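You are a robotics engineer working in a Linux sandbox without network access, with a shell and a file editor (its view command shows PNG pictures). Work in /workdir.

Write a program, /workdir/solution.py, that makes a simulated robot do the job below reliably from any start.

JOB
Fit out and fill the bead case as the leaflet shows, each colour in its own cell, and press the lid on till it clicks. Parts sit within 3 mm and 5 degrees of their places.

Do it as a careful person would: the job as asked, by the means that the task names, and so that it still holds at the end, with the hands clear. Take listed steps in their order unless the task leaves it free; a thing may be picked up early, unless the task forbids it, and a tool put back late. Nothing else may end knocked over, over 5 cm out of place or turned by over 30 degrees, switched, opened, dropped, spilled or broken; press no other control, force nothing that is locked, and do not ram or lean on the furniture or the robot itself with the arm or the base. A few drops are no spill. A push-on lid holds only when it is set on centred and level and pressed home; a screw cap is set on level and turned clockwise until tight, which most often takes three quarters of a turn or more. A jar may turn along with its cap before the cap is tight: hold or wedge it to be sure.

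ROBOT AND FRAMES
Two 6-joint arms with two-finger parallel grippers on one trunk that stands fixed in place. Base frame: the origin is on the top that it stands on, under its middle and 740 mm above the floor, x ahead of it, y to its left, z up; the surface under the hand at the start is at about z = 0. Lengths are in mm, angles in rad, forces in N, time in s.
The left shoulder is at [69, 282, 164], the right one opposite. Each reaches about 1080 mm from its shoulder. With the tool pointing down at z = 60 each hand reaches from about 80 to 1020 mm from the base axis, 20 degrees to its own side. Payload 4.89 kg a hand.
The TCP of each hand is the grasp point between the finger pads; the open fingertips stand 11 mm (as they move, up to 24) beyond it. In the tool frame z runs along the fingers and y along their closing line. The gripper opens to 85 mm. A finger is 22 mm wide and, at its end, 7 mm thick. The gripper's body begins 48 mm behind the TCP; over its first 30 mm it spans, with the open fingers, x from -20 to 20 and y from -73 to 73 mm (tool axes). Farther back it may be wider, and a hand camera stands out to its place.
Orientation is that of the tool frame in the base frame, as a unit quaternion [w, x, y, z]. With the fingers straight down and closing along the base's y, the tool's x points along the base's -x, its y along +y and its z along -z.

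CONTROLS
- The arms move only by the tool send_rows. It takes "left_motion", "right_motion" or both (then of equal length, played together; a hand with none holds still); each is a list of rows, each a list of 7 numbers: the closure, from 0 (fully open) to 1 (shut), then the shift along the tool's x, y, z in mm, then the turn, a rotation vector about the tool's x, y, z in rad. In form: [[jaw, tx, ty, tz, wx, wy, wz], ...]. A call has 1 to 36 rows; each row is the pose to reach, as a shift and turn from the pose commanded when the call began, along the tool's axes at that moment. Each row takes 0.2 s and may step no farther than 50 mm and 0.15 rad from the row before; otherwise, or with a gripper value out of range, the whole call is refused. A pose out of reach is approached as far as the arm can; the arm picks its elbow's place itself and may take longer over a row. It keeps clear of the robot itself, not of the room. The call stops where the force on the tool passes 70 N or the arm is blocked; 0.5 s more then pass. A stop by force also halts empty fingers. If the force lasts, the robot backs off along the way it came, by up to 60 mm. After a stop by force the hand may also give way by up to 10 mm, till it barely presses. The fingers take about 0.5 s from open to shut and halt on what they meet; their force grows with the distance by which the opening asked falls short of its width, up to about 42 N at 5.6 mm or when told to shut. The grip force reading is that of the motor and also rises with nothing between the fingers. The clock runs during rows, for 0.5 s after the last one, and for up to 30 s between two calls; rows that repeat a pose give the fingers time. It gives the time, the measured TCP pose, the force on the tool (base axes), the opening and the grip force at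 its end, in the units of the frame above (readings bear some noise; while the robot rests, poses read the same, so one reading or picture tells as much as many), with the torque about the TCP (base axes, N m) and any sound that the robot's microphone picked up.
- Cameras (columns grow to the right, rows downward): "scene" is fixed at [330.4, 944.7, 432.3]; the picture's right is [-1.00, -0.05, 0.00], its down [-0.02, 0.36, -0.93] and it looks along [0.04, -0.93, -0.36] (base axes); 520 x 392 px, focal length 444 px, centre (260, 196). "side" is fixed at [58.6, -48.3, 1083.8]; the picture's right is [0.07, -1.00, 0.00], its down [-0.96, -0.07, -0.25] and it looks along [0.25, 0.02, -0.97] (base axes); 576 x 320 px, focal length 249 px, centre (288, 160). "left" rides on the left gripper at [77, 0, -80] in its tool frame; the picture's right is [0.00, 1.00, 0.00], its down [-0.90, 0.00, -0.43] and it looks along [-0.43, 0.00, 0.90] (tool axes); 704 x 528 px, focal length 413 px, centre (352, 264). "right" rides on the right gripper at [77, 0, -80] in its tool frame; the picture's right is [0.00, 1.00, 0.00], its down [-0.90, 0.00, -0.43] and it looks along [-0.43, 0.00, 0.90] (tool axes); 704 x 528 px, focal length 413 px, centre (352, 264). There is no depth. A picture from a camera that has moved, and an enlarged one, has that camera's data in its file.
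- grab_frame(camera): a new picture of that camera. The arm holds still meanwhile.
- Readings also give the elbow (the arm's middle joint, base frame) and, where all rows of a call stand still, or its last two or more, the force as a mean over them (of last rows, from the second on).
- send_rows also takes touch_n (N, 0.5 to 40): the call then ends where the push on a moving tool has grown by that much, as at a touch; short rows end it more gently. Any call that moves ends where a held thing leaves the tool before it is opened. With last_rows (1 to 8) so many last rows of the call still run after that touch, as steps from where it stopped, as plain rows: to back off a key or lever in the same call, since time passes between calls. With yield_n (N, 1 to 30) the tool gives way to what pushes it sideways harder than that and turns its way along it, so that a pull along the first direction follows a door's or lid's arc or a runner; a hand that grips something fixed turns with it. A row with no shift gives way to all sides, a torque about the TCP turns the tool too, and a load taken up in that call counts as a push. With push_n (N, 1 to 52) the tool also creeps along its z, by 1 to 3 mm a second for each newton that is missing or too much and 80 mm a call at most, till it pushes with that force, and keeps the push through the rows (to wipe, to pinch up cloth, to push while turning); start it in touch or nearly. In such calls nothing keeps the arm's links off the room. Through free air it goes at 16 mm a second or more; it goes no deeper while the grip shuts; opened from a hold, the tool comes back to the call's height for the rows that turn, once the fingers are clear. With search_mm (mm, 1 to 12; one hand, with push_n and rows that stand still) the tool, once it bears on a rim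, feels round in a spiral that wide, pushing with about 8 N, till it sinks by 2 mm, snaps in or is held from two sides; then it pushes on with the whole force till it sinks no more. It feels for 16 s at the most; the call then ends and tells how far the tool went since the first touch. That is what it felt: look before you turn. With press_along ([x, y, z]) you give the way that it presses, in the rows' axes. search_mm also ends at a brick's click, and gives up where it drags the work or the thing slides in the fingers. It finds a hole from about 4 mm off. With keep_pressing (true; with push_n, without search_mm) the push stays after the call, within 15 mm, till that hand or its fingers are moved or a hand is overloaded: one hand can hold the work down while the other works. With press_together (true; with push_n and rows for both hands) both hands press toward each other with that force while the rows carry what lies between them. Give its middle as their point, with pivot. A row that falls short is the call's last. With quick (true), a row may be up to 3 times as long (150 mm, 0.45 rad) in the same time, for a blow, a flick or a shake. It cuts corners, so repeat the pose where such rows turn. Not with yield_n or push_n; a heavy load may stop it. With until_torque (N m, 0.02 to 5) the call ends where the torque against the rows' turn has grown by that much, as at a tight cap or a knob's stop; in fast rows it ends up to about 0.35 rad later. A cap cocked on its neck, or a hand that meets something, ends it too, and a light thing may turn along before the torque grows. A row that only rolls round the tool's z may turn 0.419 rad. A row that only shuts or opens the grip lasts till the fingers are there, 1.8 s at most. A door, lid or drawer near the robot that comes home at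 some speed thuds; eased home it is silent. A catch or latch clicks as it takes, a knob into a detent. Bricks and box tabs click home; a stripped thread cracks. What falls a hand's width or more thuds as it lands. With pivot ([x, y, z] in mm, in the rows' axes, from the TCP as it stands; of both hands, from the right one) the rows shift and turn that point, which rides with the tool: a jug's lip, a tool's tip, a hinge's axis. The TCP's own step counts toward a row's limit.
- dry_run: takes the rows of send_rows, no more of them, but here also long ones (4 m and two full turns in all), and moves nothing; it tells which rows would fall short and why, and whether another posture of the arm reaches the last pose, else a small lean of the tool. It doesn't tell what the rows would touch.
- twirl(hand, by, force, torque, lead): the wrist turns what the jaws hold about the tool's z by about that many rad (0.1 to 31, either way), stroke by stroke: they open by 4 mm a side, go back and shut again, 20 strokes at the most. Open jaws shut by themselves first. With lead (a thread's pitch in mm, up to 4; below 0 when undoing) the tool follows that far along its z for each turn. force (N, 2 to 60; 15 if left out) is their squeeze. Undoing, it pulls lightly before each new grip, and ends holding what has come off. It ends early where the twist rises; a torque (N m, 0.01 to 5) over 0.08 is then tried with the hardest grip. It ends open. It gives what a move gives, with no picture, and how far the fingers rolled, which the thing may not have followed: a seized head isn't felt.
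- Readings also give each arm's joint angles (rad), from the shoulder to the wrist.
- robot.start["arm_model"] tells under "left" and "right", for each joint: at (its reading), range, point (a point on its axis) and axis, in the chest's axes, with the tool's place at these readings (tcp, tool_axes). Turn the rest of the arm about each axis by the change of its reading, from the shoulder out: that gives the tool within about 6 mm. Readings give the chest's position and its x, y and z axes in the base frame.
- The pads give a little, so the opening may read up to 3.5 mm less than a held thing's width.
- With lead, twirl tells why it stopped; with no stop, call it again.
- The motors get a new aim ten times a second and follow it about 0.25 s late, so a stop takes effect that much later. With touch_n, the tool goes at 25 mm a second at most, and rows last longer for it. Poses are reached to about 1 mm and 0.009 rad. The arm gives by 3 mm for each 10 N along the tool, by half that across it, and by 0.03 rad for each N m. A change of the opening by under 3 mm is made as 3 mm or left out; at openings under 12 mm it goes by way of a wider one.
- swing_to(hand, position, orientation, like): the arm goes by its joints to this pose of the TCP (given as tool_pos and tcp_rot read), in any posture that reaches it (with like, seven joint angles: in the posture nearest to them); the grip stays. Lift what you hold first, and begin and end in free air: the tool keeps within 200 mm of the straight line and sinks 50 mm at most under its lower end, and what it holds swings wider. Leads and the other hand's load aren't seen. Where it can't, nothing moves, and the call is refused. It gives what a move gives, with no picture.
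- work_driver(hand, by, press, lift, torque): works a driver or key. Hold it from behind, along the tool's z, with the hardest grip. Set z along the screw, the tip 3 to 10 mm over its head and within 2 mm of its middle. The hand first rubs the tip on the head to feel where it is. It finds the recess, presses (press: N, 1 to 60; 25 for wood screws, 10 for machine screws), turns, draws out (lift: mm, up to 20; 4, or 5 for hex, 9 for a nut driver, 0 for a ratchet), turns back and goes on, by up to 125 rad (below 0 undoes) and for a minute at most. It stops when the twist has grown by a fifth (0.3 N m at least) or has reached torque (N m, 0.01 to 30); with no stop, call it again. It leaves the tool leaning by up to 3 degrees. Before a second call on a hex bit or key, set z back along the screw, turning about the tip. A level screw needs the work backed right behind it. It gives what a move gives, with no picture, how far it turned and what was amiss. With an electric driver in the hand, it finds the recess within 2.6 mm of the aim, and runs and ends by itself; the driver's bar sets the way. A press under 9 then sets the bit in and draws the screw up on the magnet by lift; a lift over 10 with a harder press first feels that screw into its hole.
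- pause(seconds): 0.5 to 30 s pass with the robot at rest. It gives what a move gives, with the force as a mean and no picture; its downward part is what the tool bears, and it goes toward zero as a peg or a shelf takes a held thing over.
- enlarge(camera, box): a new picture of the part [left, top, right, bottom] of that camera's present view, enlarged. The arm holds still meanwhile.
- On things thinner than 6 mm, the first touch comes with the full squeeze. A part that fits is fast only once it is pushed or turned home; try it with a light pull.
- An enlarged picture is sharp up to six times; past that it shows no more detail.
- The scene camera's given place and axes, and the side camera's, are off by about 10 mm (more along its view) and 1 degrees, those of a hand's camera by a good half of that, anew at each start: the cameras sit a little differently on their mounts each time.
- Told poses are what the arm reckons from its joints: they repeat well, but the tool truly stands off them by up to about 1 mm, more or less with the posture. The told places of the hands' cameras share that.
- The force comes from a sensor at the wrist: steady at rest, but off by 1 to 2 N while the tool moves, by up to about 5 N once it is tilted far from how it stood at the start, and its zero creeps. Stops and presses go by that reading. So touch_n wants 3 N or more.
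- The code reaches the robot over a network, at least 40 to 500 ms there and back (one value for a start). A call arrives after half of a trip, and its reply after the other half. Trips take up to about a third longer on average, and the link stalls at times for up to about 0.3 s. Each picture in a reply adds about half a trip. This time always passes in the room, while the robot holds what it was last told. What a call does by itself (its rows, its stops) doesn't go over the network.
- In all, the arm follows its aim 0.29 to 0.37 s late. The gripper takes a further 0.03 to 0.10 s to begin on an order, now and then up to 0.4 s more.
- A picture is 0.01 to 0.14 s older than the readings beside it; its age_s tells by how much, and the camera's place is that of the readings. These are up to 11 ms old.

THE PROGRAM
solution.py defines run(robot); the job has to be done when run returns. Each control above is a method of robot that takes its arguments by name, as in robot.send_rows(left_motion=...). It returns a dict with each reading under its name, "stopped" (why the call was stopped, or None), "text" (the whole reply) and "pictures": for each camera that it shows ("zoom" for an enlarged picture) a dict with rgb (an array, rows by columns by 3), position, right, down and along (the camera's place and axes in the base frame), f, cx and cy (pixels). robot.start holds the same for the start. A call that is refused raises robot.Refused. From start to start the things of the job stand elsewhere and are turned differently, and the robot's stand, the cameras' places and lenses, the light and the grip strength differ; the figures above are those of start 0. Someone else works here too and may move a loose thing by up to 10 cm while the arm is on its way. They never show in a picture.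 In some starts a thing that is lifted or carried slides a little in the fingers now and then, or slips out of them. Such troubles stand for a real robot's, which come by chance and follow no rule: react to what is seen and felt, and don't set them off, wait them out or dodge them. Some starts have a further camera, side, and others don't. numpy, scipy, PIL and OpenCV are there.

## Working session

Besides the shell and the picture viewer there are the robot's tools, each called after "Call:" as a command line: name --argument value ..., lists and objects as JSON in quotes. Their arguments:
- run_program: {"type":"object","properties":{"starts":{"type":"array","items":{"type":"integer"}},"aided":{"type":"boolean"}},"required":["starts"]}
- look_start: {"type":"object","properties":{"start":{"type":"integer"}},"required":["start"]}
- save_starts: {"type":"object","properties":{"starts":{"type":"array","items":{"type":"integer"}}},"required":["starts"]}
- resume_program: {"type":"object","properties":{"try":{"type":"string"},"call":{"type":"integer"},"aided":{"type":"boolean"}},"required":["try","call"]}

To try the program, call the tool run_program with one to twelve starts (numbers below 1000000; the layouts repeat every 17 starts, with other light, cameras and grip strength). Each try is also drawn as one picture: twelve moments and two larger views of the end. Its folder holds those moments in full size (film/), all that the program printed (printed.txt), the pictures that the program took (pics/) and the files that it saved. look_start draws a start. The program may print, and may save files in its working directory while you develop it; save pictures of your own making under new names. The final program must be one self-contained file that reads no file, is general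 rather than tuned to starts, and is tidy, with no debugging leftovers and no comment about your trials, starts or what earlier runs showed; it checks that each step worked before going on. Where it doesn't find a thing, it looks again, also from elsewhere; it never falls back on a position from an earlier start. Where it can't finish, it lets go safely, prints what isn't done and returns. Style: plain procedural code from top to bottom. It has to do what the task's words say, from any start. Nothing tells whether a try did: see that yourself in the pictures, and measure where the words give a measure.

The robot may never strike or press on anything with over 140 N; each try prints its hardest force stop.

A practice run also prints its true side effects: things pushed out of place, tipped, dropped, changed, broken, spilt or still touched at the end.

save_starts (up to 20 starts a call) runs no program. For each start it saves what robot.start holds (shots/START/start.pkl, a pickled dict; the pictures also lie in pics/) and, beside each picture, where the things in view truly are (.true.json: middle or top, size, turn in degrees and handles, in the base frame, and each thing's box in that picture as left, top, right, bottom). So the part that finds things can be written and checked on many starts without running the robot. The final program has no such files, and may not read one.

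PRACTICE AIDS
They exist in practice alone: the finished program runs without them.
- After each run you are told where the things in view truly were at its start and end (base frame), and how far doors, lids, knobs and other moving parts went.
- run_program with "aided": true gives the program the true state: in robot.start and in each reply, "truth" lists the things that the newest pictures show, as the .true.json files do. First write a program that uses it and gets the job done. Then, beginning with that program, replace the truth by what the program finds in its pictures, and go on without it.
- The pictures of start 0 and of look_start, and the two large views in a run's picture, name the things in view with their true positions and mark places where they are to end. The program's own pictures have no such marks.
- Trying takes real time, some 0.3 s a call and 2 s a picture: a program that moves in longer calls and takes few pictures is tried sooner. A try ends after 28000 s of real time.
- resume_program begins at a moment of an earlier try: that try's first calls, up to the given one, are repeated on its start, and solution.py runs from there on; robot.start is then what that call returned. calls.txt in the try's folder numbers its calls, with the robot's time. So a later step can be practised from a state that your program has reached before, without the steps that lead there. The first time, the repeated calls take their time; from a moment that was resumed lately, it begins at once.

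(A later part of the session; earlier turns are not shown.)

```bash
cd /workdir; ls; wc -l src/*.py; cat dev/build.sh
```

```text
__pycache__
dev
mont.py
pics
runs
shots
solution.py
src
src_v19
src_v21
src_v22
start0
tmp
    81 src/10_head.py
   256 src/20_arm.py
    95 src/25_parts.py
   266 src/30_see.py
   283 src/40_find.py
   287 src/50_plan.py
   624 src/60_job.py
   231 src/aided_main.py
    46 src/dev_trace.py
    43 src/lab_drop.py
    12 src/lab_pots.py
    29 src/test_drop.py
  2253 total
#!/bin/bash
cd /workdir; cat src/[1-8]*.py src/dev_trace.py "$@" > solution.py; python -m pyflakes solution.py 2>/dev/null | head; python -m py_compile solution.py
```

```bash
cd /workdir; cat src/10_head.py src/20_arm.py src/25_parts.py
```

```text
"""Fit out and fill the bead case as its leaflet shows, then press the lid on.

Lengths are in mm.  A hand's pose is [x, y, z, yaw, pitch, roll] with the angles in degrees;
at zero angles the fingers point down and close along y.  A thing's pose has the same form.
The case's own x runs along it to the right and its y from the label to the ribbed back wall.
"""
from functools import lru_cache
from itertools import islice

import cv2
import numpy as np
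from scipy.optimize import least_squares
from scipy.spatial.transform import Rotation

HANDS = ("left", "right")
SIDE = {"left": 1, "right": -1}
OTHER = {"left": "right", "right": "left"}
DOWN = np.diag([-1.0, 1.0, -1.0])
UP = np.array([0.0, 0.0, 1.0, 0.0, 0.0, 0.0])

state = {}


# ---------------------------------------------------------------- geometry

def pose(x, y, z, yaw=0.0, pitch=0.0, roll=0.0):
    return np.array([x, y, z, yaw, pitch, roll], float)


def axes(p):
    a, b, c = np.radians(p[3:6])
    ca, sa, cb, sb, cc, sc = np.cos(a), np.sin(a), np.cos(b), np.sin(b), np.cos(c), np.sin(c)
    return np.array([[ca * cb, ca * sb * sc - sa * cc, ca * sb * cc + sa * sc],
                     [sa * cb, sa * sb * sc + ca * cc, sa * sb * cc - ca * sc],
                     [-sb, cb * sc, cb * cc]])


def pose_of(position, matrix):
    pitch = np.arctan2(-matrix[2, 0], np.hypot(matrix[0, 0], matrix[1, 0]))
    angles = [np.arctan2(matrix[1, 0], matrix[0, 0]), pitch, np.arctan2(matrix[2, 1], matrix[2, 2])]
    if np.cos(pitch) < 1e-6:
        angles = [np.arctan2(-matrix[0, 1], matrix[1, 1]), pitch, 0.0]
    return np.r_[position, np.degrees(angles)]


def to_world(p, points):
    return np.asarray(points, float) @ axes(p).T + p[:3]


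def to_local(p, points):
    return (np.asarray(points, float) - p[:3]) @ axes(p)


def compose(a, b):
    return pose_of(to_world(a, b[:3]), axes(a) @ axes(b))


def inverse(p):
    return pose_of(-p[:3] @ axes(p), axes(p).T)


def wrap(angle, period=360.0):
    return (angle + period / 2) % period - period / 2


def apart(a, b):
    return float(np.hypot(a[0] - b[0], a[1] - b[1]))


def tilt(p):
    return np.degrees(np.arccos(np.clip(axes(p)[2, 2], -1, 1)))


def backed_off(p, distance):
    return np.r_[to_world(p, [0, 0, distance]), p[3:]]


def tip_reach(opening):
    """How far the fingertips stand beyond the TCP at this opening."""
    return np.interp(opening, [0, 17, 34, 47, 59, 72, 85], [23.8, 24.0, 23.1, 21.5, 19.0, 15.5, 11.0])


# ---------------------------------------------------------------- reach

# Spheres that enclose a hand, in the axes of its pose: x, y, z, radius.
HAND_SPHERES = np.array([[0, 44, 0, 17], [0, -44, 0, 17], [0, 54, 45, 25], [0, -54, 45, 25], [0, 0, 90, 53],
                         [0, 0, 130, 53], [0, 0, 180, 42], [0, 0, 242, 53], [-82, 0, 102, 22]], float)
LEAFLET_TOP, LEAFLET_HALF = 250.0, 212.0
MAST = [([33, 0, 0], [-2, 0, 78], 33), ([4, 0, 100], [-104, 0, 500], 15)]


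def arm_posture(hand, p):
    """Inverse kinematics of the elbow-up arm: its joint angles and joint places, or None."""
    side, turn = SIDE[hand], axes(p)
    base = np.array([60.0, 420.0 * side, 164.0])
    wrist = p[:3] + 242 * turn[:, 2]
    span = apart(wrist, base)
    if span < 140:
        return None
    heading = np.arctan2(wrist[1] - base[1], wrist[0] - base[0]) + side * np.arcsin(134 / span)
    ahead = np.array([np.cos(heading), np.sin(heading), 0])
    across = np.array([-ahead[1], ahead[0], 0])
    link = np.cross(across, turn[:, 2])
    bend = np.linalg.norm(link)
    if bend < 0.3:
        return None
    link /= bend
    middle = wrist - 100 * link
    inner = middle + 127 * side * across
    out, rise = (inner - base) @ ahead, inner[2] - base[2]
    cos_elbow = (out ** 2 + rise ** 2 - 425 ** 2 - 392 ** 2) / (2 * 425 * 392)
    if abs(cos_elbow) > 0.98:
        return None
    elbow = np.arccos(cos_elbow)
    shoulder = np.arctan2(out, rise) - np.arctan2(392 * np.sin(elbow), 425 + 392 * cos_elbow)
    nod = shoulder + elbow + np.arctan2(link[2], link @ ahead)
    spin = np.arctan2(np.cross(link, turn[:, 0]) @ turn[:, 2], link @ turn[:, 0])
    if elbow > 2.84 or shoulder < -1.6 or not -1.1 < nod < 4.7 or abs(spin) > 3.0:
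        return None
    inward = -side * across
    upper = 425 * (np.sin(shoulder) * ahead + [0, 0, np.cos(shoulder)])
    links = [(base * [1, 1, 0], base + [0, 0, 8], 95), (base, base + 139 * inward, 85),
             (base + 138 * inward, base + 138 * inward + upper, 55)]
    return {"yaw": np.degrees(heading + spin), "wrist": [middle, inner], "links": links}


def distance_to_segment(points, a, b):
    a, b = np.asarray(a, float), np.asarray(b, float)
    share = np.clip((points - a) @ (b - a) / max((b - a) @ (b - a), 1e-9), 0, 1)
    return np.linalg.norm(points - a - share[:, None] * (b - a), axis=1)


def spheres_of(hand, p):
    """The middles and the radii of spheres that enclose the hand and what it holds."""
    spheres = np.vstack([HAND_SPHERES, state["load"][hand]])
    return to_world(p, spheres[:, :3]), spheres[:, 3]


def clearance(hand, p):
    """The least gap between the hand and the robot's own body, with the other arm parked."""
    arm = arm_posture(hand, p)
    if arm is None:
        return -100.0
    points, radii = spheres_of(hand, p)
    points, radii = np.vstack([points, arm["wrist"]]), np.r_[radii, 53, 53]
    links = arm["links"] + PARKED_LINKS[OTHER[hand]] + MAST + state["shun"][hand]
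    return float(min((distance_to_segment(points, a, b) - radius - radii).min() for a, b, radius in links))


def leaflet_gaps(points):
    """How far each point lies from the leaflet, which leans back at the table's far side, its neighbours and the wall."""
    (foot, middle), (x, y, z) = state["leaflet"], np.moveaxis(points, -1, 0)
    beside = np.minimum(np.abs(y - middle) - LEAFLET_HALF - 8, 480 - np.abs(y))
    return np.minimum(np.maximum.reduce([(foot - x) * 0.8 + z * 0.6, z - LEAFLET_TOP, beside]), foot + 190 - x)


def room(hand, p):
    """The least gap between the hand and the leaflets."""
    points, radii = spheres_of(hand, p)
    return float((leaflet_gaps(points) - radii).min())


def lowest(hand, p):
    """The height of the lowest point of the hand and of what it holds, should that sag in the fingers."""
    points, radii = spheres_of(hand, p)
    radii[len(HAND_SPHERES):] += state["sag"][hand]
    return float(min((points[:, 2] - radii).min(), to_world(p, [0, 0, -19])[2] - 10))


def parked(hand):
    return pose(400, 480 * SIDE[hand], 340)


PARKED_LINKS = {hand: arm_posture(hand, parked(hand))["links"] for hand in HANDS}


def unwound(hand, p):
    """The same pose with the yaw counted the way the wrist has to turn to it."""
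    arm = arm_posture(hand, p)
    p = np.array(p, float)
    if arm is not None:
        p[3] = arm["yaw"] + wrap(p[3] - arm["yaw"])
    return p


def steps(start, poses, stride=40.0):
    """Poses along the way, close enough together to be rows."""
    out = []
    for goal in poses:
        change = goal - start
        count = int(max(np.linalg.norm(change[:3]) / stride, np.abs(change[3:]).sum() / 7.5)) + 1
        out += [start + change * (i + 1) / count for i in range(count)]
        start = goal
    return out


def routes(hand, start, goal):
    """Ways to the goal that go no lower than their lower end, the plainest of the clear ones first."""
    level = max(start[2], goal[2])
    ways = [[goal]]
    for x, y, z in ((330, 150, level), (330, 150, level + 70), (400, 250, level + 40), (280, 30, level + 40),
                    (380, 100, max(level, 260))):
        at = [x, y * SIDE[hand], z]
        leave, arrive = np.r_[at, start[3:]], np.r_[at, goal[3:]]
        ways += [[(leave + arrive) / 2, goal], [leave, arrive, goal],
                 [leave, leave * [1, 1, 1, 1, 0, 0], arrive * [1, 1, 1, 1, 0, 0], arrive, goal]]
    needs = [(measure, min(enough, measure(hand, start) - 4, measure(hand, goal) - 4))
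             for measure, enough in ((clearance, 15), (room, 20), (lowest, 58))]
    rest = []
    for way in ways:
        path = steps(start, way)
        lack = max(need - min(measure(hand, p) for p in path) for measure, need in needs)
        if lack <= 0:
            yield way
        else:
            rest.append((lack, way))
    for lack, way in sorted(rest, key=lambda entry: entry[0])[:3]:
        if lack < 20:
            yield way


# ---------------------------------------------------------------- motion

def measured(hand):
    reply = state["reply"]
    w, x, y, z = reply[hand + "_tcp_rot"]
    return pose_of(reply[hand + "_tool_pos"], Rotation.from_quat([x, y, z, w]).as_matrix() @ DOWN)


def opening(hand):
    return state["reply"][hand + "_opening"]


def rows_for(hand, poses):
    """Rows that take the hand from the pose now commanded through these poses."""
    origin = state["commanded"][hand]
    tool = axes(origin) @ DOWN
    closure = float(np.clip(1 - state["jaw"][hand] / 85, 0, 1))
    rows, last = [], np.zeros(3)
    for p in poses:
        turn = Rotation.from_matrix(tool.T @ axes(p) @ DOWN).as_rotvec()
        long_way = turn * (1 - 2 * np.pi / max(np.linalg.norm(turn), 1e-9))
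        last = long_way if np.linalg.norm(long_way - last) < np.linalg.norm(turn - last) and turn.any() else turn
        rows.append([closure, *((p[:3] - origin[:3]) @ tool), *last])
    return rows


def batches(start, poses):
    """Split a row of poses into calls that are short enough and turn by less than half a turn."""
    batch = []
    for p in poses:
        if len(batch) == 36 or (batch and np.abs(p[3:] - start[3:]).sum() > 160):
            yield batch
            start, batch = batch[-1], []
        batch.append(p)
    yield batch


def resync(hand):
    """Take the pose where the hand stands as the commanded one."""
    now = measured(hand)
    now[3] = state["at"][hand][3] + wrap(now[3] - state["at"][hand][3])
    state["commanded"][hand] = state["at"][hand] = now


def move(hand, poses, stride=30.0, rest=0, **options):
    """Go straight through the poses.  Returns why the hand stopped early, or None."""
    path = steps(state["at"][hand], poses, stride)
    for batch in batches(state["at"][hand], path + path[-1:] * rest):
        reply = state["reply"] = state["robot"].send_rows(**{hand + "_motion": rows_for(hand, batch)}, **options)
        trace("move", hand, batch[-1], reply)
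        line = steps(state["at"][hand], batch, 0.3) if "on the row's line" in reply["text"] else batch[-1:]
        misses = [np.linalg.norm(p[:3] - measured(hand)[:3]) for p in line]
        state["at"][hand] = state["commanded"][hand] = line[int(np.argmin(misses))]
        short = "out of reach" in reply["text"] or min(misses) > 15
        if short or "is now the measured" in reply["text"]:
            resync(hand)
            state["commanded"][OTHER[hand]] = measured(OTHER[hand])
        if short or reply["stopped"]:
            return reply["stopped"] or "out of reach"
    return None


def settle(hand, goal):
    """Go to a pose in free air and take out what the arm falls short of it."""
    stop = move(hand, [goal], rest=1)
    for _ in range(2):
        error = compose(inverse(goal), measured(hand))
        if stop or (np.abs(error[:3]).max() < 0.55 and np.abs(error[3:]).max() < 0.35):
            break
        state["commanded"][hand] = measured(hand)
        stop = move(hand, [goal], rest=1)
    return stop


def in_reach(hand, poses):
    """Ask the robot whether it could go through these poses."""
    path = steps(state["at"][hand], poses, 60.0)
    picks = np.unique(np.linspace(0, len(path) - 1, min(len(path), 36)).round().astype(int))
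    try:
        reply = state["robot"].dry_run(**{hand + "_motion": rows_for(hand, [path[i] for i in picks])})
    except state["robot"].Refused as refusal:
        note("DRY refused", refusal)
        return False
    if "short" in reply["text"]:
        note("DRY", state["at"][hand], poses[-1], reply["text"][reply["text"].find("("):][:160])
    return "short" not in reply["text"]


def travel(hand, goal):
    """Go through free air to a pose above the things on the table.  Returns why not, or None."""
    goal = unwound(hand, goal)
    for way in islice(routes(hand, state["at"][hand], goal), 5):
        if in_reach(hand, way):
            return move(hand, way, rest=1)
    return "no way"


def grip(hand, width):
    state["jaw"][hand] = width
    return move(hand, [state["at"][hand]], rest=2)


def park(hand):
    """Take a hand out of the other one's way.  Returns whether it is."""
    def there():
        return np.linalg.norm(measured(hand)[:3] - parked(hand)[:3]) < 20

    for _ in range(3):
        if there():
            break
        rise = 200 - state["at"][hand][2]
        if rise > 0 and clearance(hand, state["at"][hand] + UP * rise) > 10:
            move(hand, [state["at"][hand] + UP * rise])
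        if travel(hand, parked(hand)) == "no way":
            move(hand, [(state["at"][hand] * 3 + parked(hand)) / 4], stride=10)
    return there()


# ---------------------------------------------------------------- the parts

def block(x, y, low, high, corner=0.0, centre=(0, 0)):
    """The corners of an upright block with these half sizes, rounded as seen from above."""
    turns = np.radians([0, 30, 60, 90] if corner else [0])
    ring = [(sx * (x - corner + corner * np.cos(t)), sy * (y - corner + corner * np.sin(t)))
            for sx in (-1, 1) for sy in (-1, 1) for t in turns]
    return np.array([[u + centre[0], v + centre[1], z] for u, v in ring for z in (low, high)], float)


def drum(radius, low, high):
    turns = np.linspace(0, 2 * np.pi, 48, endpoint=False)
    return np.array([[radius * np.cos(t), radius * np.sin(t), z] for t in turns for z in (low, high)])


# Half sizes.  A part's pose is that of its middle, with its x along it and its z up when it stands.
HALF = {"case": (93, 71, 26), "long divider": (89.5, 1.5, 15), "short divider": (54, 1.5, 15),
        "pot": (17, 17, 21), "clip box": (83, 10, 20), "lid": (96.5, 74.5, 19), "rack": (48, 74, 6)}


def kind_of(name):
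    return next(kind for kind in HALF if kind in name)


def upper_face(p, solid):
    """The corners of the block's face that looks up in this pose."""
    up = axes(p)[2]
    axis = np.argmax(np.abs(up))
    heights = solid[:, axis] * np.sign(up[axis])
    return solid[heights > heights.max() - 0.01]


def shape_of(name, p, eye):
    """The coloured solids by which a part in this pose is recognised from a place given in its own axes."""
    kind = kind_of(name)
    x, y, z = HALF[kind]
    if kind == "case":
        body = np.vstack([block(x, y, -z, z - 1.2, 3), block(x - 0.9, y - 0.9, z - 0.2, z - 0.1, 2)])
        mouth = block(x - 3, y - 3, z - 0.8, z + 20)
        return [(name, body, z - 0.6, 1.2)] + ([("not rim", mouth, z - 0.8, 1.2)] if name == "case" else [])
    if kind == "rack":
        return [("rack", block(x, y, -z, z))]
    if kind == "pot":
        colour, cap = name.split()[0], np.vstack([drum(16.55, 9.6, 20.6), drum(16.1, 9.1, 21)])
        # When a pot has fallen over, its beads blur or hide the cap's lower rim.
        return [("shaded " + colour, cap, 21, 10) if tilt(p) > 45 else (colour, cap)]
    if kind == "lid":
        bar = np.vstack([block(41, 6.9, 12, 17), block(43, 5, 12, 17), block(41, 5, 10, 19)])
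        return [("handle", bar)] + [("handle", block(5, 6, -8, 10, centre=(side * 37.5, 0)), -8, 1.2) for side in (-1, 1)]
    if kind == "clip box":
        caps = [upper_face(p, block(6.5, y, -z, z, centre=(side * 76.5, 0))) for side in (-1, 1)]
        return [("white", block(x, y - 0.5, 0.5 - z, z - 0.5))] + [("bright", cap) for cap in caps]
    plate = np.vstack([block(x - 3, y, -z, z), block(x, y, 3 - z, z - 3)])
    long, standing = kind == "long divider", abs(axes(p)[2, 2]) > 0.9
    if standing and abs(eye[1]) < 6:
        return [("white", plate)] if long else [("grey", plate[plate[:, 2] > 0]), ("dark", plate, 3 - z, 1.2)]
    if standing:
        top = upper_face(p, block(x - 0.5, y, -z, z))
        return [("white", top)] if long else [("grey", top), ("dark", plate)]
    return [("white" if long else "grey", plate)]


def blocks_of(name):
    """The blocks that a part is made of: for each its middle and its half sizes."""
    kind = kind_of(name)
    if kind == "lid":
        return [((0, 0, -13.5), (96.5, 74.5, 5.5)), ((0, 0, 5), (43, 7, 14))]
    if kind != "case":
        return [((0, 0, 0), HALF[kind])]
    walls = [((91.5 * side, 0, 0), (1.5, 71, 26)) for side in (-1, 1)]
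    walls += [((0, 69.5 * side, 0), (93, 1.5, 26)) for side in (-1, 1)]
    ribs = [((87 * side, y, -5.5), (3, 4.5, 16.5)) for side in (-1, 1) for y in (17, -34)]
    ribs += [((x, 65, -5.5), (4.5, 3, 16.5)) for x in (-45, 0, 45)]
    return [((0, 0, -24), (93, 71, 2))] + walls + ribs


# The leaflet's steps, each with its parts and their places in the case's axes.
COLUMNS = (-67.7, -22.5, 22.5, 67.7)
STEPS = [
    {"long divider 1": pose(0, 16.9, -7), "long divider 2": pose(0, -34.1, -7)},
    {f"short divider {i + 1}": pose(x, 13.1, -7, 90) for i, x in enumerate((-45, 0, 45))},
    {colour + " pot": pose(x, 42.8, -1) for colour, x in zip(("red", "orange", "yellow", "green"), COLUMNS)},
    {colour + " pot": pose(x, -8.5, -1) for colour, x in zip(("teal", "blue", "purple", "pink"), COLUMNS)},
    {"clip box": pose(0, -54.6, -2)},
    {"lid": pose(0, 0, 37)}]
PLACES = {name: place for step in STEPS for name, place in step.items()}


def where(name):
    """A part's pose as last seen; what is in its place goes with the case."""
    if name in state["seated"]:
        return compose(state["things"]["case"], state["seated"][name])
    return state["things"].get(name)
```

```bash
cd /workdir; cat src/40_find.py
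```

```text
# ---------------------------------------------------------------- finding things

TABLE_EDGE, TABLE_SIDE = -45, 620


def plan_view(views, colour, height, middle, size, step):
    """How well each point of a square on a level shows a colour, over all views that see it."""
    corner = np.array([middle[0] - step * (size // 2), middle[1] - step * (size // 2), height])
    total, weight = np.zeros((2, size, size), np.float32)
    ticks = np.arange(size, dtype=np.float32)
    for view in views:
        place, turn = camera(view)
        local = np.array([turn[0] * step, turn[1] * step, (corner - place) @ turn]).T
        lens = np.array([[view["f"], 0, view["centre"][0]], [0, view["f"], view["centre"][1]], [0, 0, 1]])
        layers = np.dstack([colour_map(view, colour), np.ones_like(hidden(view))]) * (1 - hidden(view))[..., None]
        layers = cv2.warpPerspective(layers, lens @ local, (size, size), flags=cv2.INTER_LINEAR | cv2.WARP_INVERSE_MAP)
        depth = local[2, 0] * ticks + local[2, 1] * ticks[:, None] + local[2, 2]
        share = (depth > 20) * 300 / np.maximum(depth, 150)
        total += share * layers[..., 0]
        weight += share * layers[..., 1]
    return total / (weight + 0.2)


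def scan(views, colour, height, half, middle, span, count=1):
    """The poses on a level where a rectangle of this colour stands out most, the best first."""
    step = float(np.clip(half[1] / 3, 1.5, 5))
    size = 2 * int((span + half[0]) / step) + 1
    plan = plan_view(views, colour, height, middle, size, step)
    long, wide = (max(1, int(2 * length / step - 1) | 1) for length in half[:2])
    gap = 2
    best, best_yaw = np.full((2, size, size), -1, np.float32)
    stride = 180 if half[0] == half[1] else np.clip(np.degrees(half[1] / half[0]), 2, 6)
    for yaw in np.arange(0, 180, stride):
        turn = cv2.getRotationMatrix2D((size // 2, size // 2), yaw, 1)
        turned = cv2.warpAffine(plan, turn, (size, size))
        sides, ends = cv2.blur(turned, (long, 3)), cv2.blur(turned, (5, wide))
        beside = [np.roll(sides, way * (wide // 2 + gap + 1), axis=0) for way in (-1, 1)]
        beyond = [np.roll(ends, way * (long // 2 + gap + 2), axis=1) for way in (-1, 1)]
        score = cv2.blur(turned, (long, wide)) - 0.7 * np.maximum(*beside) - 0.3 * np.maximum(*beyond)
        score = cv2.warpAffine(score, turn, (size, size), flags=cv2.INTER_LINEAR | cv2.WARP_INVERSE_MAP)
        best_yaw[score > best] = yaw
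        best = np.maximum(best, score)
    x, y = np.meshgrid(*[middle[i] + step * (np.arange(size) - size // 2) for i in (0, 1)])
    covered = (leaflet_gaps(np.dstack([x, y, 0 * x])) < -12) | (x > state["leaflet"][0] + 150)
    best[(np.hypot(x - middle[0], y - middle[1]) > span) | (x < TABLE_EDGE) | (np.abs(y) > TABLE_SIDE) | covered] = -1
    found = []
    while len(found) < count and best.max() > 0.04:
        at = np.unravel_index(np.argmax(best), best.shape)
        p = pose(x[at], y[at], height, best_yaw[at])
        found.append((best[at], p))
        local = np.abs(to_local(p, np.dstack([x, y, np.full_like(x, height)])))
        best[(local[..., 0] < 1.5 * half[0]) & (local[..., 1] < half[1] + 10)] = -1
    return found


def leaflet_foot(views):
    """How far ahead the leaflet begins, less a margin, and where its middle is."""
    whiteness = plan_view(views, "white", 0, (520, 0), 281, 3.0)
    ahead = whiteness[100:200].mean(axis=0)
    foot = 110 + int(np.argmax([ahead[i:i + 6].mean() - ahead[i - 6:i].mean() for i in range(110, 190)]))
    across = np.convolve(whiteness[:, foot + 3:foot + 9].mean(axis=1), np.ones(int(LEAFLET_HALF / 1.5)), "same")
    return 520 + 3 * (foot - 140) - 8, 3 * (int(np.argmax(across)) - 140)


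def agreement(views, name, p):
    """The share of the part's outline that is found at this pose, in the three views that show it best."""
    shares = []
    for view in views:
        matches, shown = match([view], name, p, 3)
        shares.append(np.count_nonzero(np.abs(misfit(matches, p)) < 1.3) / max(shown, 15))
    return float(np.mean(sorted(shares)[-3:]))


def shows(views, colour, p, points, facing=None):
    """How well these points of a part show a colour, in the views that see them from the side they face."""
    values = []
    for view in views:
        if facing is None or (to_local(p, camera(view)[0]) - np.mean(points, axis=0)) @ facing > 25:
            pixels = project(view, to_world(p, points))[0]
            values += list(sample(colour_map(view, colour), pixels)[sample(hidden(view), pixels, 1.0) < 0.1])
    return float(np.mean(values)) if values else 0.0


def standing_seeds(views, name, middle, span, count):
    """Poses at which the part may stand the right way up."""
    kind = kind_of(name)
    colour, height, half, centre = {
        "case": ("case", 45, (93, 71), 26), "rack": ("rack", 12, (48, 74), 6),
        "long divider": ("white", 34, (89.5, 1.5), 19), "short divider": ("grey", 34, (54, 1.5), 19),
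        "pot": (name.split()[0], 41, (15, 15), 21), "clip box": ("white", 40, (83, 10), 20),
        "lid": ("handle", 37, (43, 7), 19)}[kind]
    return [p + UP * (centre - height) for _, p in scan(views, colour, height, half, middle, span, count)]


def bar_contrast(views, colour, half, middles, turns, margin):
    """How well bars of these half sizes, with these middles and axes, stand out in a colour."""
    way, total, weight = turns[:, :, 0], 0.0, 0.0
    for view in views:
        side = np.cross(way, middles - camera(view)[0])
        side /= np.linalg.norm(side, axis=1, keepdims=True)
        width = np.abs(np.einsum("ni,nij->nj", side, turns))[:, 1:] @ half[1:]
        pairs = [[(along * (half[0] - 4), sign * np.maximum(width - margin, 0)), (along * (half[0] - 4), sign * (width + margin))]
                 for along in np.linspace(-1, 1, 9) for sign in (-1, 1)]
        pairs += [[(sign * (half[0] - margin - 2), across * width), (sign * (half[0] + margin + 2), across * width)]
                  for across in (-0.5, 0, 0.5) for sign in (-1, 1)]
        pixels = project(view, [[middles + u * way + v[:, None] * side for u, v in pair] for pair in pairs])[0]
        values, seen = sample(colour_map(view, colour), pixels), 1 - sample(hidden(view), pixels, 1.0).max(axis=1)
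        total += ((values[:, 0] - 0.85 * values[:, 1]) * seen).sum(axis=0)
        weight += (0.6 + 0.4 * seen).sum(axis=0)
    return total / weight


def settle_bar(views, colour, half, seed):
    """From a rough seed, the pose in any tilt in which a bar stands out most, and how well it does."""
    chance = np.random.default_rng(0)
    poses = seed + chance.normal(size=(1500, 6)) * [12, 12, 12, 7, 16, 0]
    poses[:, 5] = chance.uniform(-90, 90, len(poses))
    for margin in (7, 6, 5, 4, 3.5, 3, 2.5, 2, 2, 2):
        turns = Rotation.from_euler("ZYX", poses[:, 3:], degrees=True).as_matrix()
        sunk = np.maximum(np.abs(turns[:, 2]) @ half - poses[:, 2] - 1, 0)
        scores = bar_contrast(views, colour, half, poses[:, :3], turns, margin) - 0.03 * sunk
        best = poses[np.argsort(-scores)[:40]]
        parents = best[chance.integers(0, len(best), (3, 600))]
        jitter = chance.normal(size=(600, 6)) * [0.4, 0.4, 0.4, 0.25, 0.4, 1.5] * margin
        poses = np.vstack([best, parents[0] + 0.5 * (parents[1] - parents[2]) + jitter])
    return scores.max(), best[0]


def fallen_seeds(views, name, middle, span):
    """Poses at which the part may lie or lean."""
    kind = kind_of(name)
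    if kind == "pot":
        caps = [seed for height in range(8, 90, 9) for seed in scan(views, name.split()[0], height, (11, 11), middle, span, 3)]
        caps = [cap for _, cap in sorted(caps, key=lambda seed: -seed[0])]
        caps = [cap for i, cap in enumerate(caps) if all(np.linalg.norm(cap[:3] - better[:3]) > 22 for better in caps[:i])]
        leans = [(0, 0)] + [(yaw, 90) for yaw in range(0, 360, 45)] + [(yaw, 45) for yaw in range(0, 360, 90)]
        seeds = [compose(pose(*cap[:3], yaw, pitch), pose(0, 0, -15)) for cap in caps[:3] for yaw, pitch in leans]
        # What stands out may also be the beads in a pot that lies on the table.
        return seeds + [fit(views, name, beads + pose(0, 0, 0, yaw, 90), (10, 10, 0, 20, 0, 0), (22, 12))[0]
                        for _, beads in scan(views, name.split()[0], 17, (11, 11), middle, span, 3) for yaw in range(0, 360, 45)]
    colour, half = {"short divider": ("grey", HALF[kind]), "lid": ("handle", (43, 7, 4.5))}.get(kind, ("white", HALF[kind]))
    seeds, bars = [], []
    for height in (4, 18, 32, 46, 60, 80):
        seeds += scan(views, colour, height, (half[0], max(7, 0.7 * half[2])), middle, span, 2)
    for _, seed in sorted(seeds, key=lambda entry: -entry[0])[:7]:
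        bars.append(settle_bar(views, colour, np.array(half, float), seed))
    bars = [bar for _, bar in sorted(bars, key=lambda entry: -entry[0])[:4]]
    if kind == "lid":
        return [compose(bar * [1, 1, 1, 1, 1, 0], compose(pose(0, 0, 0, roll=roll), pose(0, 0, -14.5)))
                for bar in bars[:2] for roll in (0, -20, 20)]
    return bars


def at_rest(views, name, p):
    """The pose, made exact if it is close to one in which the part stands or lies level on the table or the rack."""
    up, half = axes(p)[2], HALF[kind_of(name)]
    if kind_of(name) == "pot":
        # A pot's turn about its own axis doesn't matter.
        axis = axes(p)[:, 2]
        p = pose(*p[:3], np.degrees(np.arctan2(axis[1], axis[0])), tilt(p))
        up = axes(p)[2]
    axis = np.argmax(np.abs(up))
    levels = half[axis] + np.array([0, 4, 12])
    level = levels[np.argmin(np.abs(levels - p[2]))]
    if abs(up[axis]) < np.cos(np.radians(12)) or abs(level - p[2]) > 3 or abs(up[0]) * half[0] > 4 > axis > 0:
        return p
    exact = pose(p[0], p[1], level, p[3], *np.round(p[4:] / 90) * 90)
    return fit(views, name, exact, (3, 3, 0, 0 if kind_of(name) == "pot" and axis == 2 else 3, 0, 0), (4, 3))[0]


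def unclaimed(name, p):
    """Whether no other known part stands at this place."""
    return all(gaps(p[None, :3], other, where(other))[0] > 1
               for other in state["things"] if other not in (name, "case", "rack")) or name in ("case", "rack")


def streaks(views, p, places, heights, pitch):
    """How plainly a part's broad face differs, at these places and heights, from what lies to either side."""
    points = np.array([[[[x + shift + side, 0, z] for side in (-pitch, 0, pitch)] for z in heights]
                       for x in places for shift in (-1.5, 0, 1.5)])
    values = []
    for view in views:
        eye = to_local(p, camera(view)[0])
        if abs(eye[1]) > 0.15 * np.linalg.norm(eye):
            pixels = project(view, to_world(p, points + [0, 1.5 * np.sign(eye[1]), 0]))[0]
            left, middle, right = np.moveaxis(np.log(sample(cv2.GaussianBlur(view["rgb"], (0, 0), 0.8), pixels) + 15), 2, 0)
            contrast = np.linalg.norm(middle - (left + right) / 2, axis=2) - 0.5 * np.linalg.norm(left - right, axis=2)
            contrast = np.clip(contrast, 0, 0.5) * (sample(hidden(view), pixels, 1.0).max(axis=2) < 0.1)
            values.append(contrast.mean(axis=1).reshape(-1, 3).max(axis=1).mean())
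    return float(np.mean(values)) if values else 0.0


def marks(views, name, p):
    """How well the views show the part's notches, ribs, label or filling where they are in this pose."""
    kind = kind_of(name)
    if kind == "case":
        ribs = [[x + side, 65, z] for x in (-45, 0, 45) for side in (-3, 3) for z in (0, 8)]
        label = [[x, -72, z] for x in (-12, 0, 12) for z in (-3, 0, 3)]
        return shows(views, "busy", p, ribs, [0, -1, 0]) + 0.5 * shows(views, "white", p, label, [0, -1, 0])
    if kind == "short divider":
        return streaks(views, p, (-47.2, 4), (-2.5, -4, -5.5) if abs(axes(p)[2, 2]) > 0.97 else (-3, -6, -9, -12), 4.5)
    if kind == "long divider":
        return streaks(views, p, (-45, 0, 45), (3, 6, 9, 12), 4.5)
    if kind == "clip box":
        # The clips lie on the box's floor and leave a gap under its top.
        return streaks(views, p, range(-60, 61, 5), (-16, -17, -18), 2) + 0.2 * axes(p)[2, 2]
    # A pot's foot can't be under the table, and one that is level with it stands there.
    foot = to_world(p, [0, 0, -21])[2]
    return shows(views, "busy", p, drum(8, -15, -5)[::7]) - (foot < -5) + (-5 <= foot < 7)


def right_way_round(views, name, p):
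    """Of the poses with the same outline, the one in which the part's marks are where they belong."""
    kind = kind_of(name)
    if kind in ("rack", "lid"):
        return p
    turns = [pose(0, 0, 0), pose(0, 0, 30, 0, 180) if kind == "pot" else pose(0, 0, 0, 180)]
    if kind not in ("pot", "case"):
        turns += [compose(turn, pose(0, 0, 0, roll=180)) for turn in turns]
    return max((compose(p, turn) for turn in turns), key=lambda q: marks(views, name, q) + 0.03 * axes(q)[2, 2])


def locate(views, name, middle, span):
    """The pose in which the part stands within a span of this place, or None."""
    enough = 0.62 if kind_of(name) == "short divider" else 0.42
    for guess in standing_seeds(views, name, middle, span, 5):
        p = fit(views, name, guess, (6, 6, 0, 3, 0, 0), (9, 4, 3))[0]
        if unclaimed(name, p) and agreement(views, name, p) > enough:
            return p if kind_of(name) == "pot" else right_way_round(views, name, p)
    return None


def blank_out_lookalikes(views, name):
    """Have the views leave out the known parts that could be mistaken for this one."""
    kinds = ("long divider", "clip box") if kind_of(name) in ("long divider", "clip box") else ("short divider",)
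    if kind_of(name) in kinds:
        others = [(kind_of(other), where(other)) for other in state["things"] if other != name and kind_of(other) in kinds]
        for view in views:
            view["in the way"] = [to_world(p, block(*HALF[kind][:2], 8 - HALF[kind][2], HALF[kind][2])) for kind, p in others]
            view.pop("hidden", None)


def upturned(views, name, middle, span):
    """How plainly a pot stands on its cap, which then shows as a sickle under the beads; and its pose."""
    colour, best = name.split()[0], (0.0, None)
    around = np.stack(np.meshgrid(*[np.arange(-24, 25, 1.5)] * 2, 0, 0), axis=-1).reshape(-1, 4)[:, :3]
    for _, blob in [seed for height in (-10, 15, 37) for seed in scan(views, colour, height, (11, 11), middle, span, 3)]:
        places, total, weight = around + blob[:3] * [1, 1, 0], 0.0, 0.6
        for view in views:
            eye = camera(view)[0] - places
            turns = np.arctan2(eye[:, 1], eye[:, 0]) + np.radians([-36, -18, 0, 18, 36])[:, None]
            outward = np.stack([np.cos(turns), np.sin(turns), 0 * turns], axis=-1)
            pixels = project(view, [places + radius * outward + [0, 0, z] for radius, z in ((16.5, 5), (16.5, 10), (19, 0))])[0]
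            values = sample(colour_map(view, colour), pixels).mean(axis=1)
            share = (1 - sample(hidden(view), pixels, 1.0).max(axis=(0, 1))) * ramp(np.hypot(*eye[:, :2].T) / eye[:, 2], 0.2, 0.5)
            total, weight = total + share * (values[:2].mean(axis=0) - values[2]), weight + share
        p = pose(*places[np.argmax(total / weight), :2], 21, 0, 180)
        beads = drum(7, -18, -14)
        if abs(p[1]) < 480 and shows(views, "busy", p, beads) > 0.3:
            best = max(best, ((total / weight).max() + 0.3 * shows(views, colour, p, beads), p), key=lambda entry: entry[0])
    return best


def locate_fallen(views, name, middle, span, strictness=1.0):
    """The pose in which the part stands, lies or leans within a span of this place, or None."""
    blank_out_lookalikes(views, name)
    found = []
    for guess in standing_seeds(views, name, middle, span, 2) + fallen_seeds(views, name, middle, span):
        p = fit(views, name, guess, (6, 6, 6, 10, 15, 15) if kind_of(name) == "pot" else (5, 5, 5, 3, 3, 8), (9, 5, 3, 3))[0]
        if unclaimed(name, p):
            found.append((agreement(views, name, p), p))
    share, p = max(found, key=lambda entry: entry[0], default=(0, None))
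    note("fallen", name, share, p)
    if kind_of(name) == "pot" and share < 0.68:
        plainness, on_cap = upturned(views, name, middle, span)
        note("upturned", plainness, on_cap)
        if plainness > 0.45:
            return on_cap
    if share < strictness * (0.55 if kind_of(name) == "pot" else 0.4):
        return None
    return at_rest(views, name, right_way_round(views, name, at_rest(views, name, p)))
```

```bash
cd /workdir; cat src/30_see.py
```

```text
# ---------------------------------------------------------------- pictures

SINE = 0.43
COSINE = np.sqrt(1 - SINE ** 2)
CAMERA_PLACE = np.array([-77.0, 0.0, 80.0])
CAMERA_AXES = np.array([[0, COSINE, SINE], [1, 0, 0], [0, SINE, -COSINE]])


def view_from(hand, picture, width):
    """A picture with the pose and the opening of the hand that took it."""
    u, _, vt = np.linalg.svd(np.array([picture["right"], picture["down"], picture["along"]]).T)
    turn = u @ vt @ CAMERA_AXES.T
    return {"hand": hand, "pose": pose_of(picture["position"] - turn @ CAMERA_PLACE, turn), "opening": width,
            "rgb": np.ascontiguousarray(picture["rgb"]), "f": picture["f"], "maps": {}, "in the way": [],
            "centre": np.array([picture["cx"], picture["cy"]]) - 0.5}


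def camera(view, mount=None):
    """The place and the axes of the camera that took a view."""
    mount = state["mount"][view["hand"]] if mount is None else mount
    turn = axes(view["pose"]) @ CAMERA_AXES
    return to_world(view["pose"], CAMERA_PLACE) + turn @ mount[:3], turn @ axes(mount)


def project(view, points, mount=None):
    """The pixels of these points, and their depths."""
    place, turn = camera(view, mount)
    local = (np.asarray(points, float) - place) @ turn
    depth = np.maximum(local[..., 2], 5.0)
    return local[..., :2] / depth[..., None] * view["f"] + view["centre"], depth


def sample(image, pixels, beyond=0.0):
    """The image's values at these pixels."""
    shape = pixels.shape[:-1]
    flat = np.clip(pixels.reshape(-1, 2), -1e4, 1e4).astype(np.float32)
    grid = np.pad(flat, ((0, -len(flat) % 1024 + 1024), (0, 0))).reshape(-1, 1024, 2)
    values = cv2.remap(image, grid, None, cv2.INTER_LINEAR, borderValue=(beyond,) * 3)
    return values.reshape(-1, *image.shape[2:])[:len(flat)].reshape(*shape, *image.shape[2:]).astype(np.float32)


def cover(view, solids, grow=0):
    """A mask of the pixels that these convex solids cover."""
    mask = np.zeros(view["rgb"].shape[:2], np.uint8)
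    for solid in solids:
        pixels, depth = project(view, solid)
        if depth.max() > 5:
            cv2.fillConvexPoly(mask, cv2.convexHull(np.round(np.clip(pixels, -2e4, 2e4)).astype(np.int32)), 1)
    return cv2.dilate(mask, np.ones((2 * grow + 1,) * 2, np.uint8)) if grow else mask


def finger_solids(p, width):
    """Convex solids that enclose the fingers and their links."""
    tip, half = -tip_reach(width), max(width, 0) / 2
    solids = []
    for side in (-1, 1):
        solids += [block(11.3, 3.7, tip, tip + 38, centre=(0, side * (half + 3.7))),
                   np.vstack([block(7.5, 1, tip + 6, tip + 7, centre=(0, side * (half + 9))),
                              block(7.5, 6.5, tip + 14, tip + 40, centre=(0, side * (half + 7)))]),
                   np.vstack([block(7, 11, tip + 39, tip + 56, 0, (0, side * (half + 13))),
                              block(7, 12, 47, 60, 0, (0, side * (0.3 * half + 48)))])]
    return [to_world(p, solid) for solid in solids]


def hidden(view):
    """Where the view's own fingers, and whatever else was said to be in the way, hide the room."""
    if "hidden" not in view:
        solids = finger_solids(view["pose"], view["opening"]) + view["in the way"]
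        view["hidden"] = cover(view, solids, 3 if state["mount"][view["hand"]].any() else 25)
    return view["hidden"]


# ---------------------------------------------------------------- colours

TABLE_TINT = np.array([1.11, 1.0, 0.82], np.float32)
# For each cap its hue, how far the hue may be off, and the saturation at which the colour begins.
CAPS = {"red": (359, 11, 0.36), "orange": (27, 12, 0.52), "yellow": (49, 9, 0.42), "green": (117, 32, 0.28),
        "teal": (177, 14, 0.33), "blue": (228, 14, 0.33), "purple": (273, 22, 0.24), "pink": (327, 22, 0.2)}


def ramp(values, zero, one):
    return np.clip((values - zero) / (one - zero), 0, 1)


def balance(views):
    """Take one hand's colour balance and brightness from the bare wood in its views."""
    places = np.stack(np.meshgrid(np.arange(170, 460, 6), np.arange(-330, 330, 6), 0), axis=-1).reshape(-1, 3)
    colours = []
    for view in views:
        pixels = project(view, places)[0]
        colours.append(sample(view["rgb"], pixels[sample(hidden(view), pixels, 1.0) < 0.1]))
    colours = np.vstack(colours)
    warmth = (colours[:, 0] - colours[:, 2]) / (colours[:, 0] + colours[:, 2] + 1)
    wood = colours[np.abs(warmth - np.median(warmth)) < 0.04]
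    state["gain"][views[0]["hand"]] = TABLE_TINT / np.median(wood, axis=0)


def likeness(rgb, colour):
    """For each pixel of a balanced picture, from 0 to 1, how well it shows this colour."""
    if colour.startswith("shaded "):
        # An upright face is lit by way of the table, and so looks warmer.
        return np.maximum(*[likeness(rgb * np.float32(light), colour.split()[1]) for light in (1, (0.9, 1, 1.15))])
    hue, saturation, value = cv2.split(cv2.cvtColor(rgb, cv2.COLOR_RGB2HSV))
    warmth = (rgb[..., 0] - rgb[..., 2]) / (rgb[..., 0] + rgb[..., 2] + 0.1)
    if colour in CAPS:
        middle, spread, pale = CAPS[colour]
        tinted = ramp(saturation, pale - 0.05, pale + 0.08) * ramp(value, 0.12, 0.22)
        return ramp(np.abs(wrap(hue - middle)), spread + 2, spread - 3) * tinted
    if colour == "case":
        return ramp(warmth, 0.05, -0.16)
    if colour == "not rim":
        return 1 - ramp(warmth, 0.0, -0.25) * ramp(np.log(value + 0.02), -1.1, 0.2)
    if colour == "veiled case":
        return ramp(warmth, 0.06, -0.04)
    if colour == "handle":
        return ramp(warmth, -0.06, -0.26) * ramp(np.abs(hue - 196), 26, 16)
    if colour == "white":
        return ramp(np.abs(warmth - 0.02), 0.2, 0.02) * ramp(value, 0.2, 0.75) * ramp(value, -2.0, 1.4)
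    if colour == "bright":
        return ramp(saturation, 0.22, 0.1) * ramp(value, 0.7, 1.35)
    if colour == "rack":
        return ramp(warmth, 0.16, 0.32) * ramp(saturation, 0.75, 0.6)
    if colour == "grey":
        return ramp(np.abs(warmth), 0.2, 0.04) * ramp(value, 1.15, 0.6)
    if colour == "dark":
        return ramp(np.log(value + 0.02), 0.0, -1.6)
    light = np.log(value + 0.05)
    return ramp(cv2.GaussianBlur(np.abs(light - cv2.GaussianBlur(light, (0, 0), 2)), (0, 0), 1.5), 0.01, 0.08)


def colour_map(view, colour):
    """How well each pixel of a view shows a colour; "busy" stands for fine detail."""
    if colour not in view["maps"]:
        rgb = cv2.GaussianBlur(view["rgb"].astype(np.float32), (0, 0), 0.6) * state["gain"][view["hand"]]
        view["maps"] = dict([*view["maps"].items(), (colour, likeness(rgb, colour).astype(np.float32))][-2:])
    return view["maps"][colour]


# ---------------------------------------------------------------- fitting outlines

def outline(view, p, solid, level=0.0, band=np.inf, spacing=5.0):
    """Points of a convex solid that lie on its outline in a view: in its own axes, as pixels, and their normals.

    Only the points within a band about a level of the solid count.
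    """
    pixels, depth = project(view, to_world(p, solid))
    first = cv2.convexHull(pixels.astype(np.float32), returnPoints=False)[:, 0]
    second = np.roll(first, -1)
    sides = pixels[second] - pixels[first]
    lengths = np.linalg.norm(sides, axis=1) + 1e-9
    corners = len(lengths) <= 8
    counts = np.where(corners & (lengths > 3), np.maximum(lengths / spacing, 4), lengths / spacing)
    ends = np.cumsum(counts)
    along = np.arange(0.5, ends[-1], max(1.0, ends[-1] / 1500))
    k = np.searchsorted(ends, along)
    share = (1 - (ends[k] - along) / counts[k])[:, None]
    near, far = (1 - share) / depth[first[k], None], share / depth[second[k], None]
    points = (solid[first[k]] * near + solid[second[k]] * far) / (near + far)
    at = pixels[first[k]] + sides[k] * share
    normals = np.c_[sides[k, 1], -sides[k, 0]] / lengths[k, None]
    height, width = view["rgb"].shape[:2]
    shown = (at > 4).all(axis=1) & (at < [width - 5, height - 5]).all(axis=1)
    shown &= np.abs(points[:, 2] - level) < band
    for offset in (-2, 2):
        shown &= sample(hidden(view), at + offset * normals) < 0.1
    return points[shown], at[shown], normals[shown]


def find_edges(view, colour, at, normals, reach):
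    """Along each normal, how far out the colour ends, and how plainly."""
    offsets = np.arange(-reach - 3, reach + 3.1, 0.5)
    lines = at[:, None] + offsets[:, None] * normals[:, None]
    profile = sample(colour_map(view, colour), lines, np.nan)
    profile[sample(hidden(view), lines) > 0.5] = np.nan
    count = len(offsets) - 12
    steps_down = sum(profile[:, 6 - i:6 - i + count] - profile[:, 6 + i:6 + i + count] for i in (1, 2, 3, 4, 5)) / 5
    steps_down = np.nan_to_num(steps_down)
    best = np.argmax(steps_down * (1 - 0.35 * (offsets[6:-6] / reach) ** 2), axis=1)
    found, strength = offsets[6:-6][best], steps_down[np.arange(len(at)), best]
    close = np.arange(-3, 3.1, 0.5)
    rgb = sample(view["rgb"], at[:, None] + (found[:, None] + close)[..., None] * normals[:, None])
    rgb = rgb / (rgb.mean(axis=2, keepdims=True) + 10) ** (0.0 if colour in ("white", "bright", "grey", "dark", "not rim") else 0.7)
    inside, outside = rgb[:, :3].mean(axis=1), rgb[:, -3:].mean(axis=1)
    change = inside - outside
    share = np.einsum("ijk,ik->ij", rgb[:, 3:-3] - outside[:, None], change) / ((change ** 2).sum(axis=1)[:, None] + 1e-6)
    return found + np.clip(np.clip(share, -0.1, 1.1).sum(axis=1) * 0.5 - 1.75, -1.2, 1.2), strength


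def match(views, name, p, reach):
    """For each view the model's outline points, the pixels where the outline was found, and the normals."""
    matches, shown = [], 0
    for view in views:
        for colour, *solid in shape_of(name, p, to_local(p, camera(view)[0])):
            points, at, normals = outline(view, p, *solid)
            shown += len(points)
            if len(points):
                offset, strength = find_edges(view, colour, at, normals, reach)
                clear = strength > 0.2
                matches.append((view, points[clear], (at + offset[:, None] * normals)[clear], normals[clear]))
    return matches, shown


def misfit(matches, p, mount=None):
    errors = [((project(view, to_world(p, points), mount)[0] - found) * normals).sum(axis=1)
              for view, points, found, normals in matches]
    return np.concatenate(errors + [[]])


def fit(views, name, guess, doubt, reaches=(12, 5, 3), frame=None):
    """Move a part from the guess onto its outline in the views.

    doubt gives how far the pose may be off: along its heading, across it and up, and in yaw, pitch and roll;
    with a frame, along and about that frame's axes.
    Returns the pose and the share of the visible outline that was found there.
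    """
    doubt = np.asarray(doubt, float)
    free = np.flatnonzero(doubt)
    change, support = np.zeros(len(free)), 0.0
    frame = guess * [1, 1, 1, 1, 0, 0] if frame is None else frame
    within = compose(inverse(frame), guess)

    def moved(values):
        step = np.zeros(6)
        step[free] = values
        return compose(compose(frame, step), within)

    for reach in reaches:
        matches, shown = match(views, name, moved(change), reach)
        if sum(len(entry[1]) for entry in matches) < 10:
            return moved(change), 0.0
        scale = max(0.6, reach / 5)

        def residuals(values):
            errors = misfit(matches, moved(values))
            return np.r_[errors / (1 + (errors / scale) ** 2) ** 0.3, 1.5 * values / doubt[free]]

        change = least_squares(residuals, change, diff_step=None, x_scale=1.0, max_nfev=12, ftol=1e-4).x
        support = np.count_nonzero(np.abs(misfit(matches, moved(change))) < 1.3) / max(shown, 20)
    return moved(change), support


def calibrate(views, guess):
    """Find how one hand's camera sits on its mount, from views of the case.  Returns the case's pose and the support."""
    hand = views[0]["hand"]
    values, support = np.r_[state["mount"][hand], guess[[0, 1, 3]]], 0.0
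    doubt = np.array([8, 8, 15, 1, 1, 1])

    def case(values):
        return pose(values[6], values[7], guess[2], values[8])

    for reach in (30, 14, 6, 3, 3):
        matches, shown = match(views, "case", case(values), reach)
        scale = max(0.5, reach / 4)

        def residuals(values):
            errors = misfit(matches, case(values), values[:6])
            return np.r_[errors / (1 + (errors / scale) ** 2) ** 0.3, values[:6] / doubt]

        values = least_squares(residuals, values, x_scale="jac", max_nfev=20, ftol=1e-5).x
        state["mount"][hand] = values[:6]
        support = np.count_nonzero(np.abs(misfit(matches, case(values))) < 1.3) / max(shown, 20)
        for view in views:
            view.pop("hidden", None)
    return case(values), support
```

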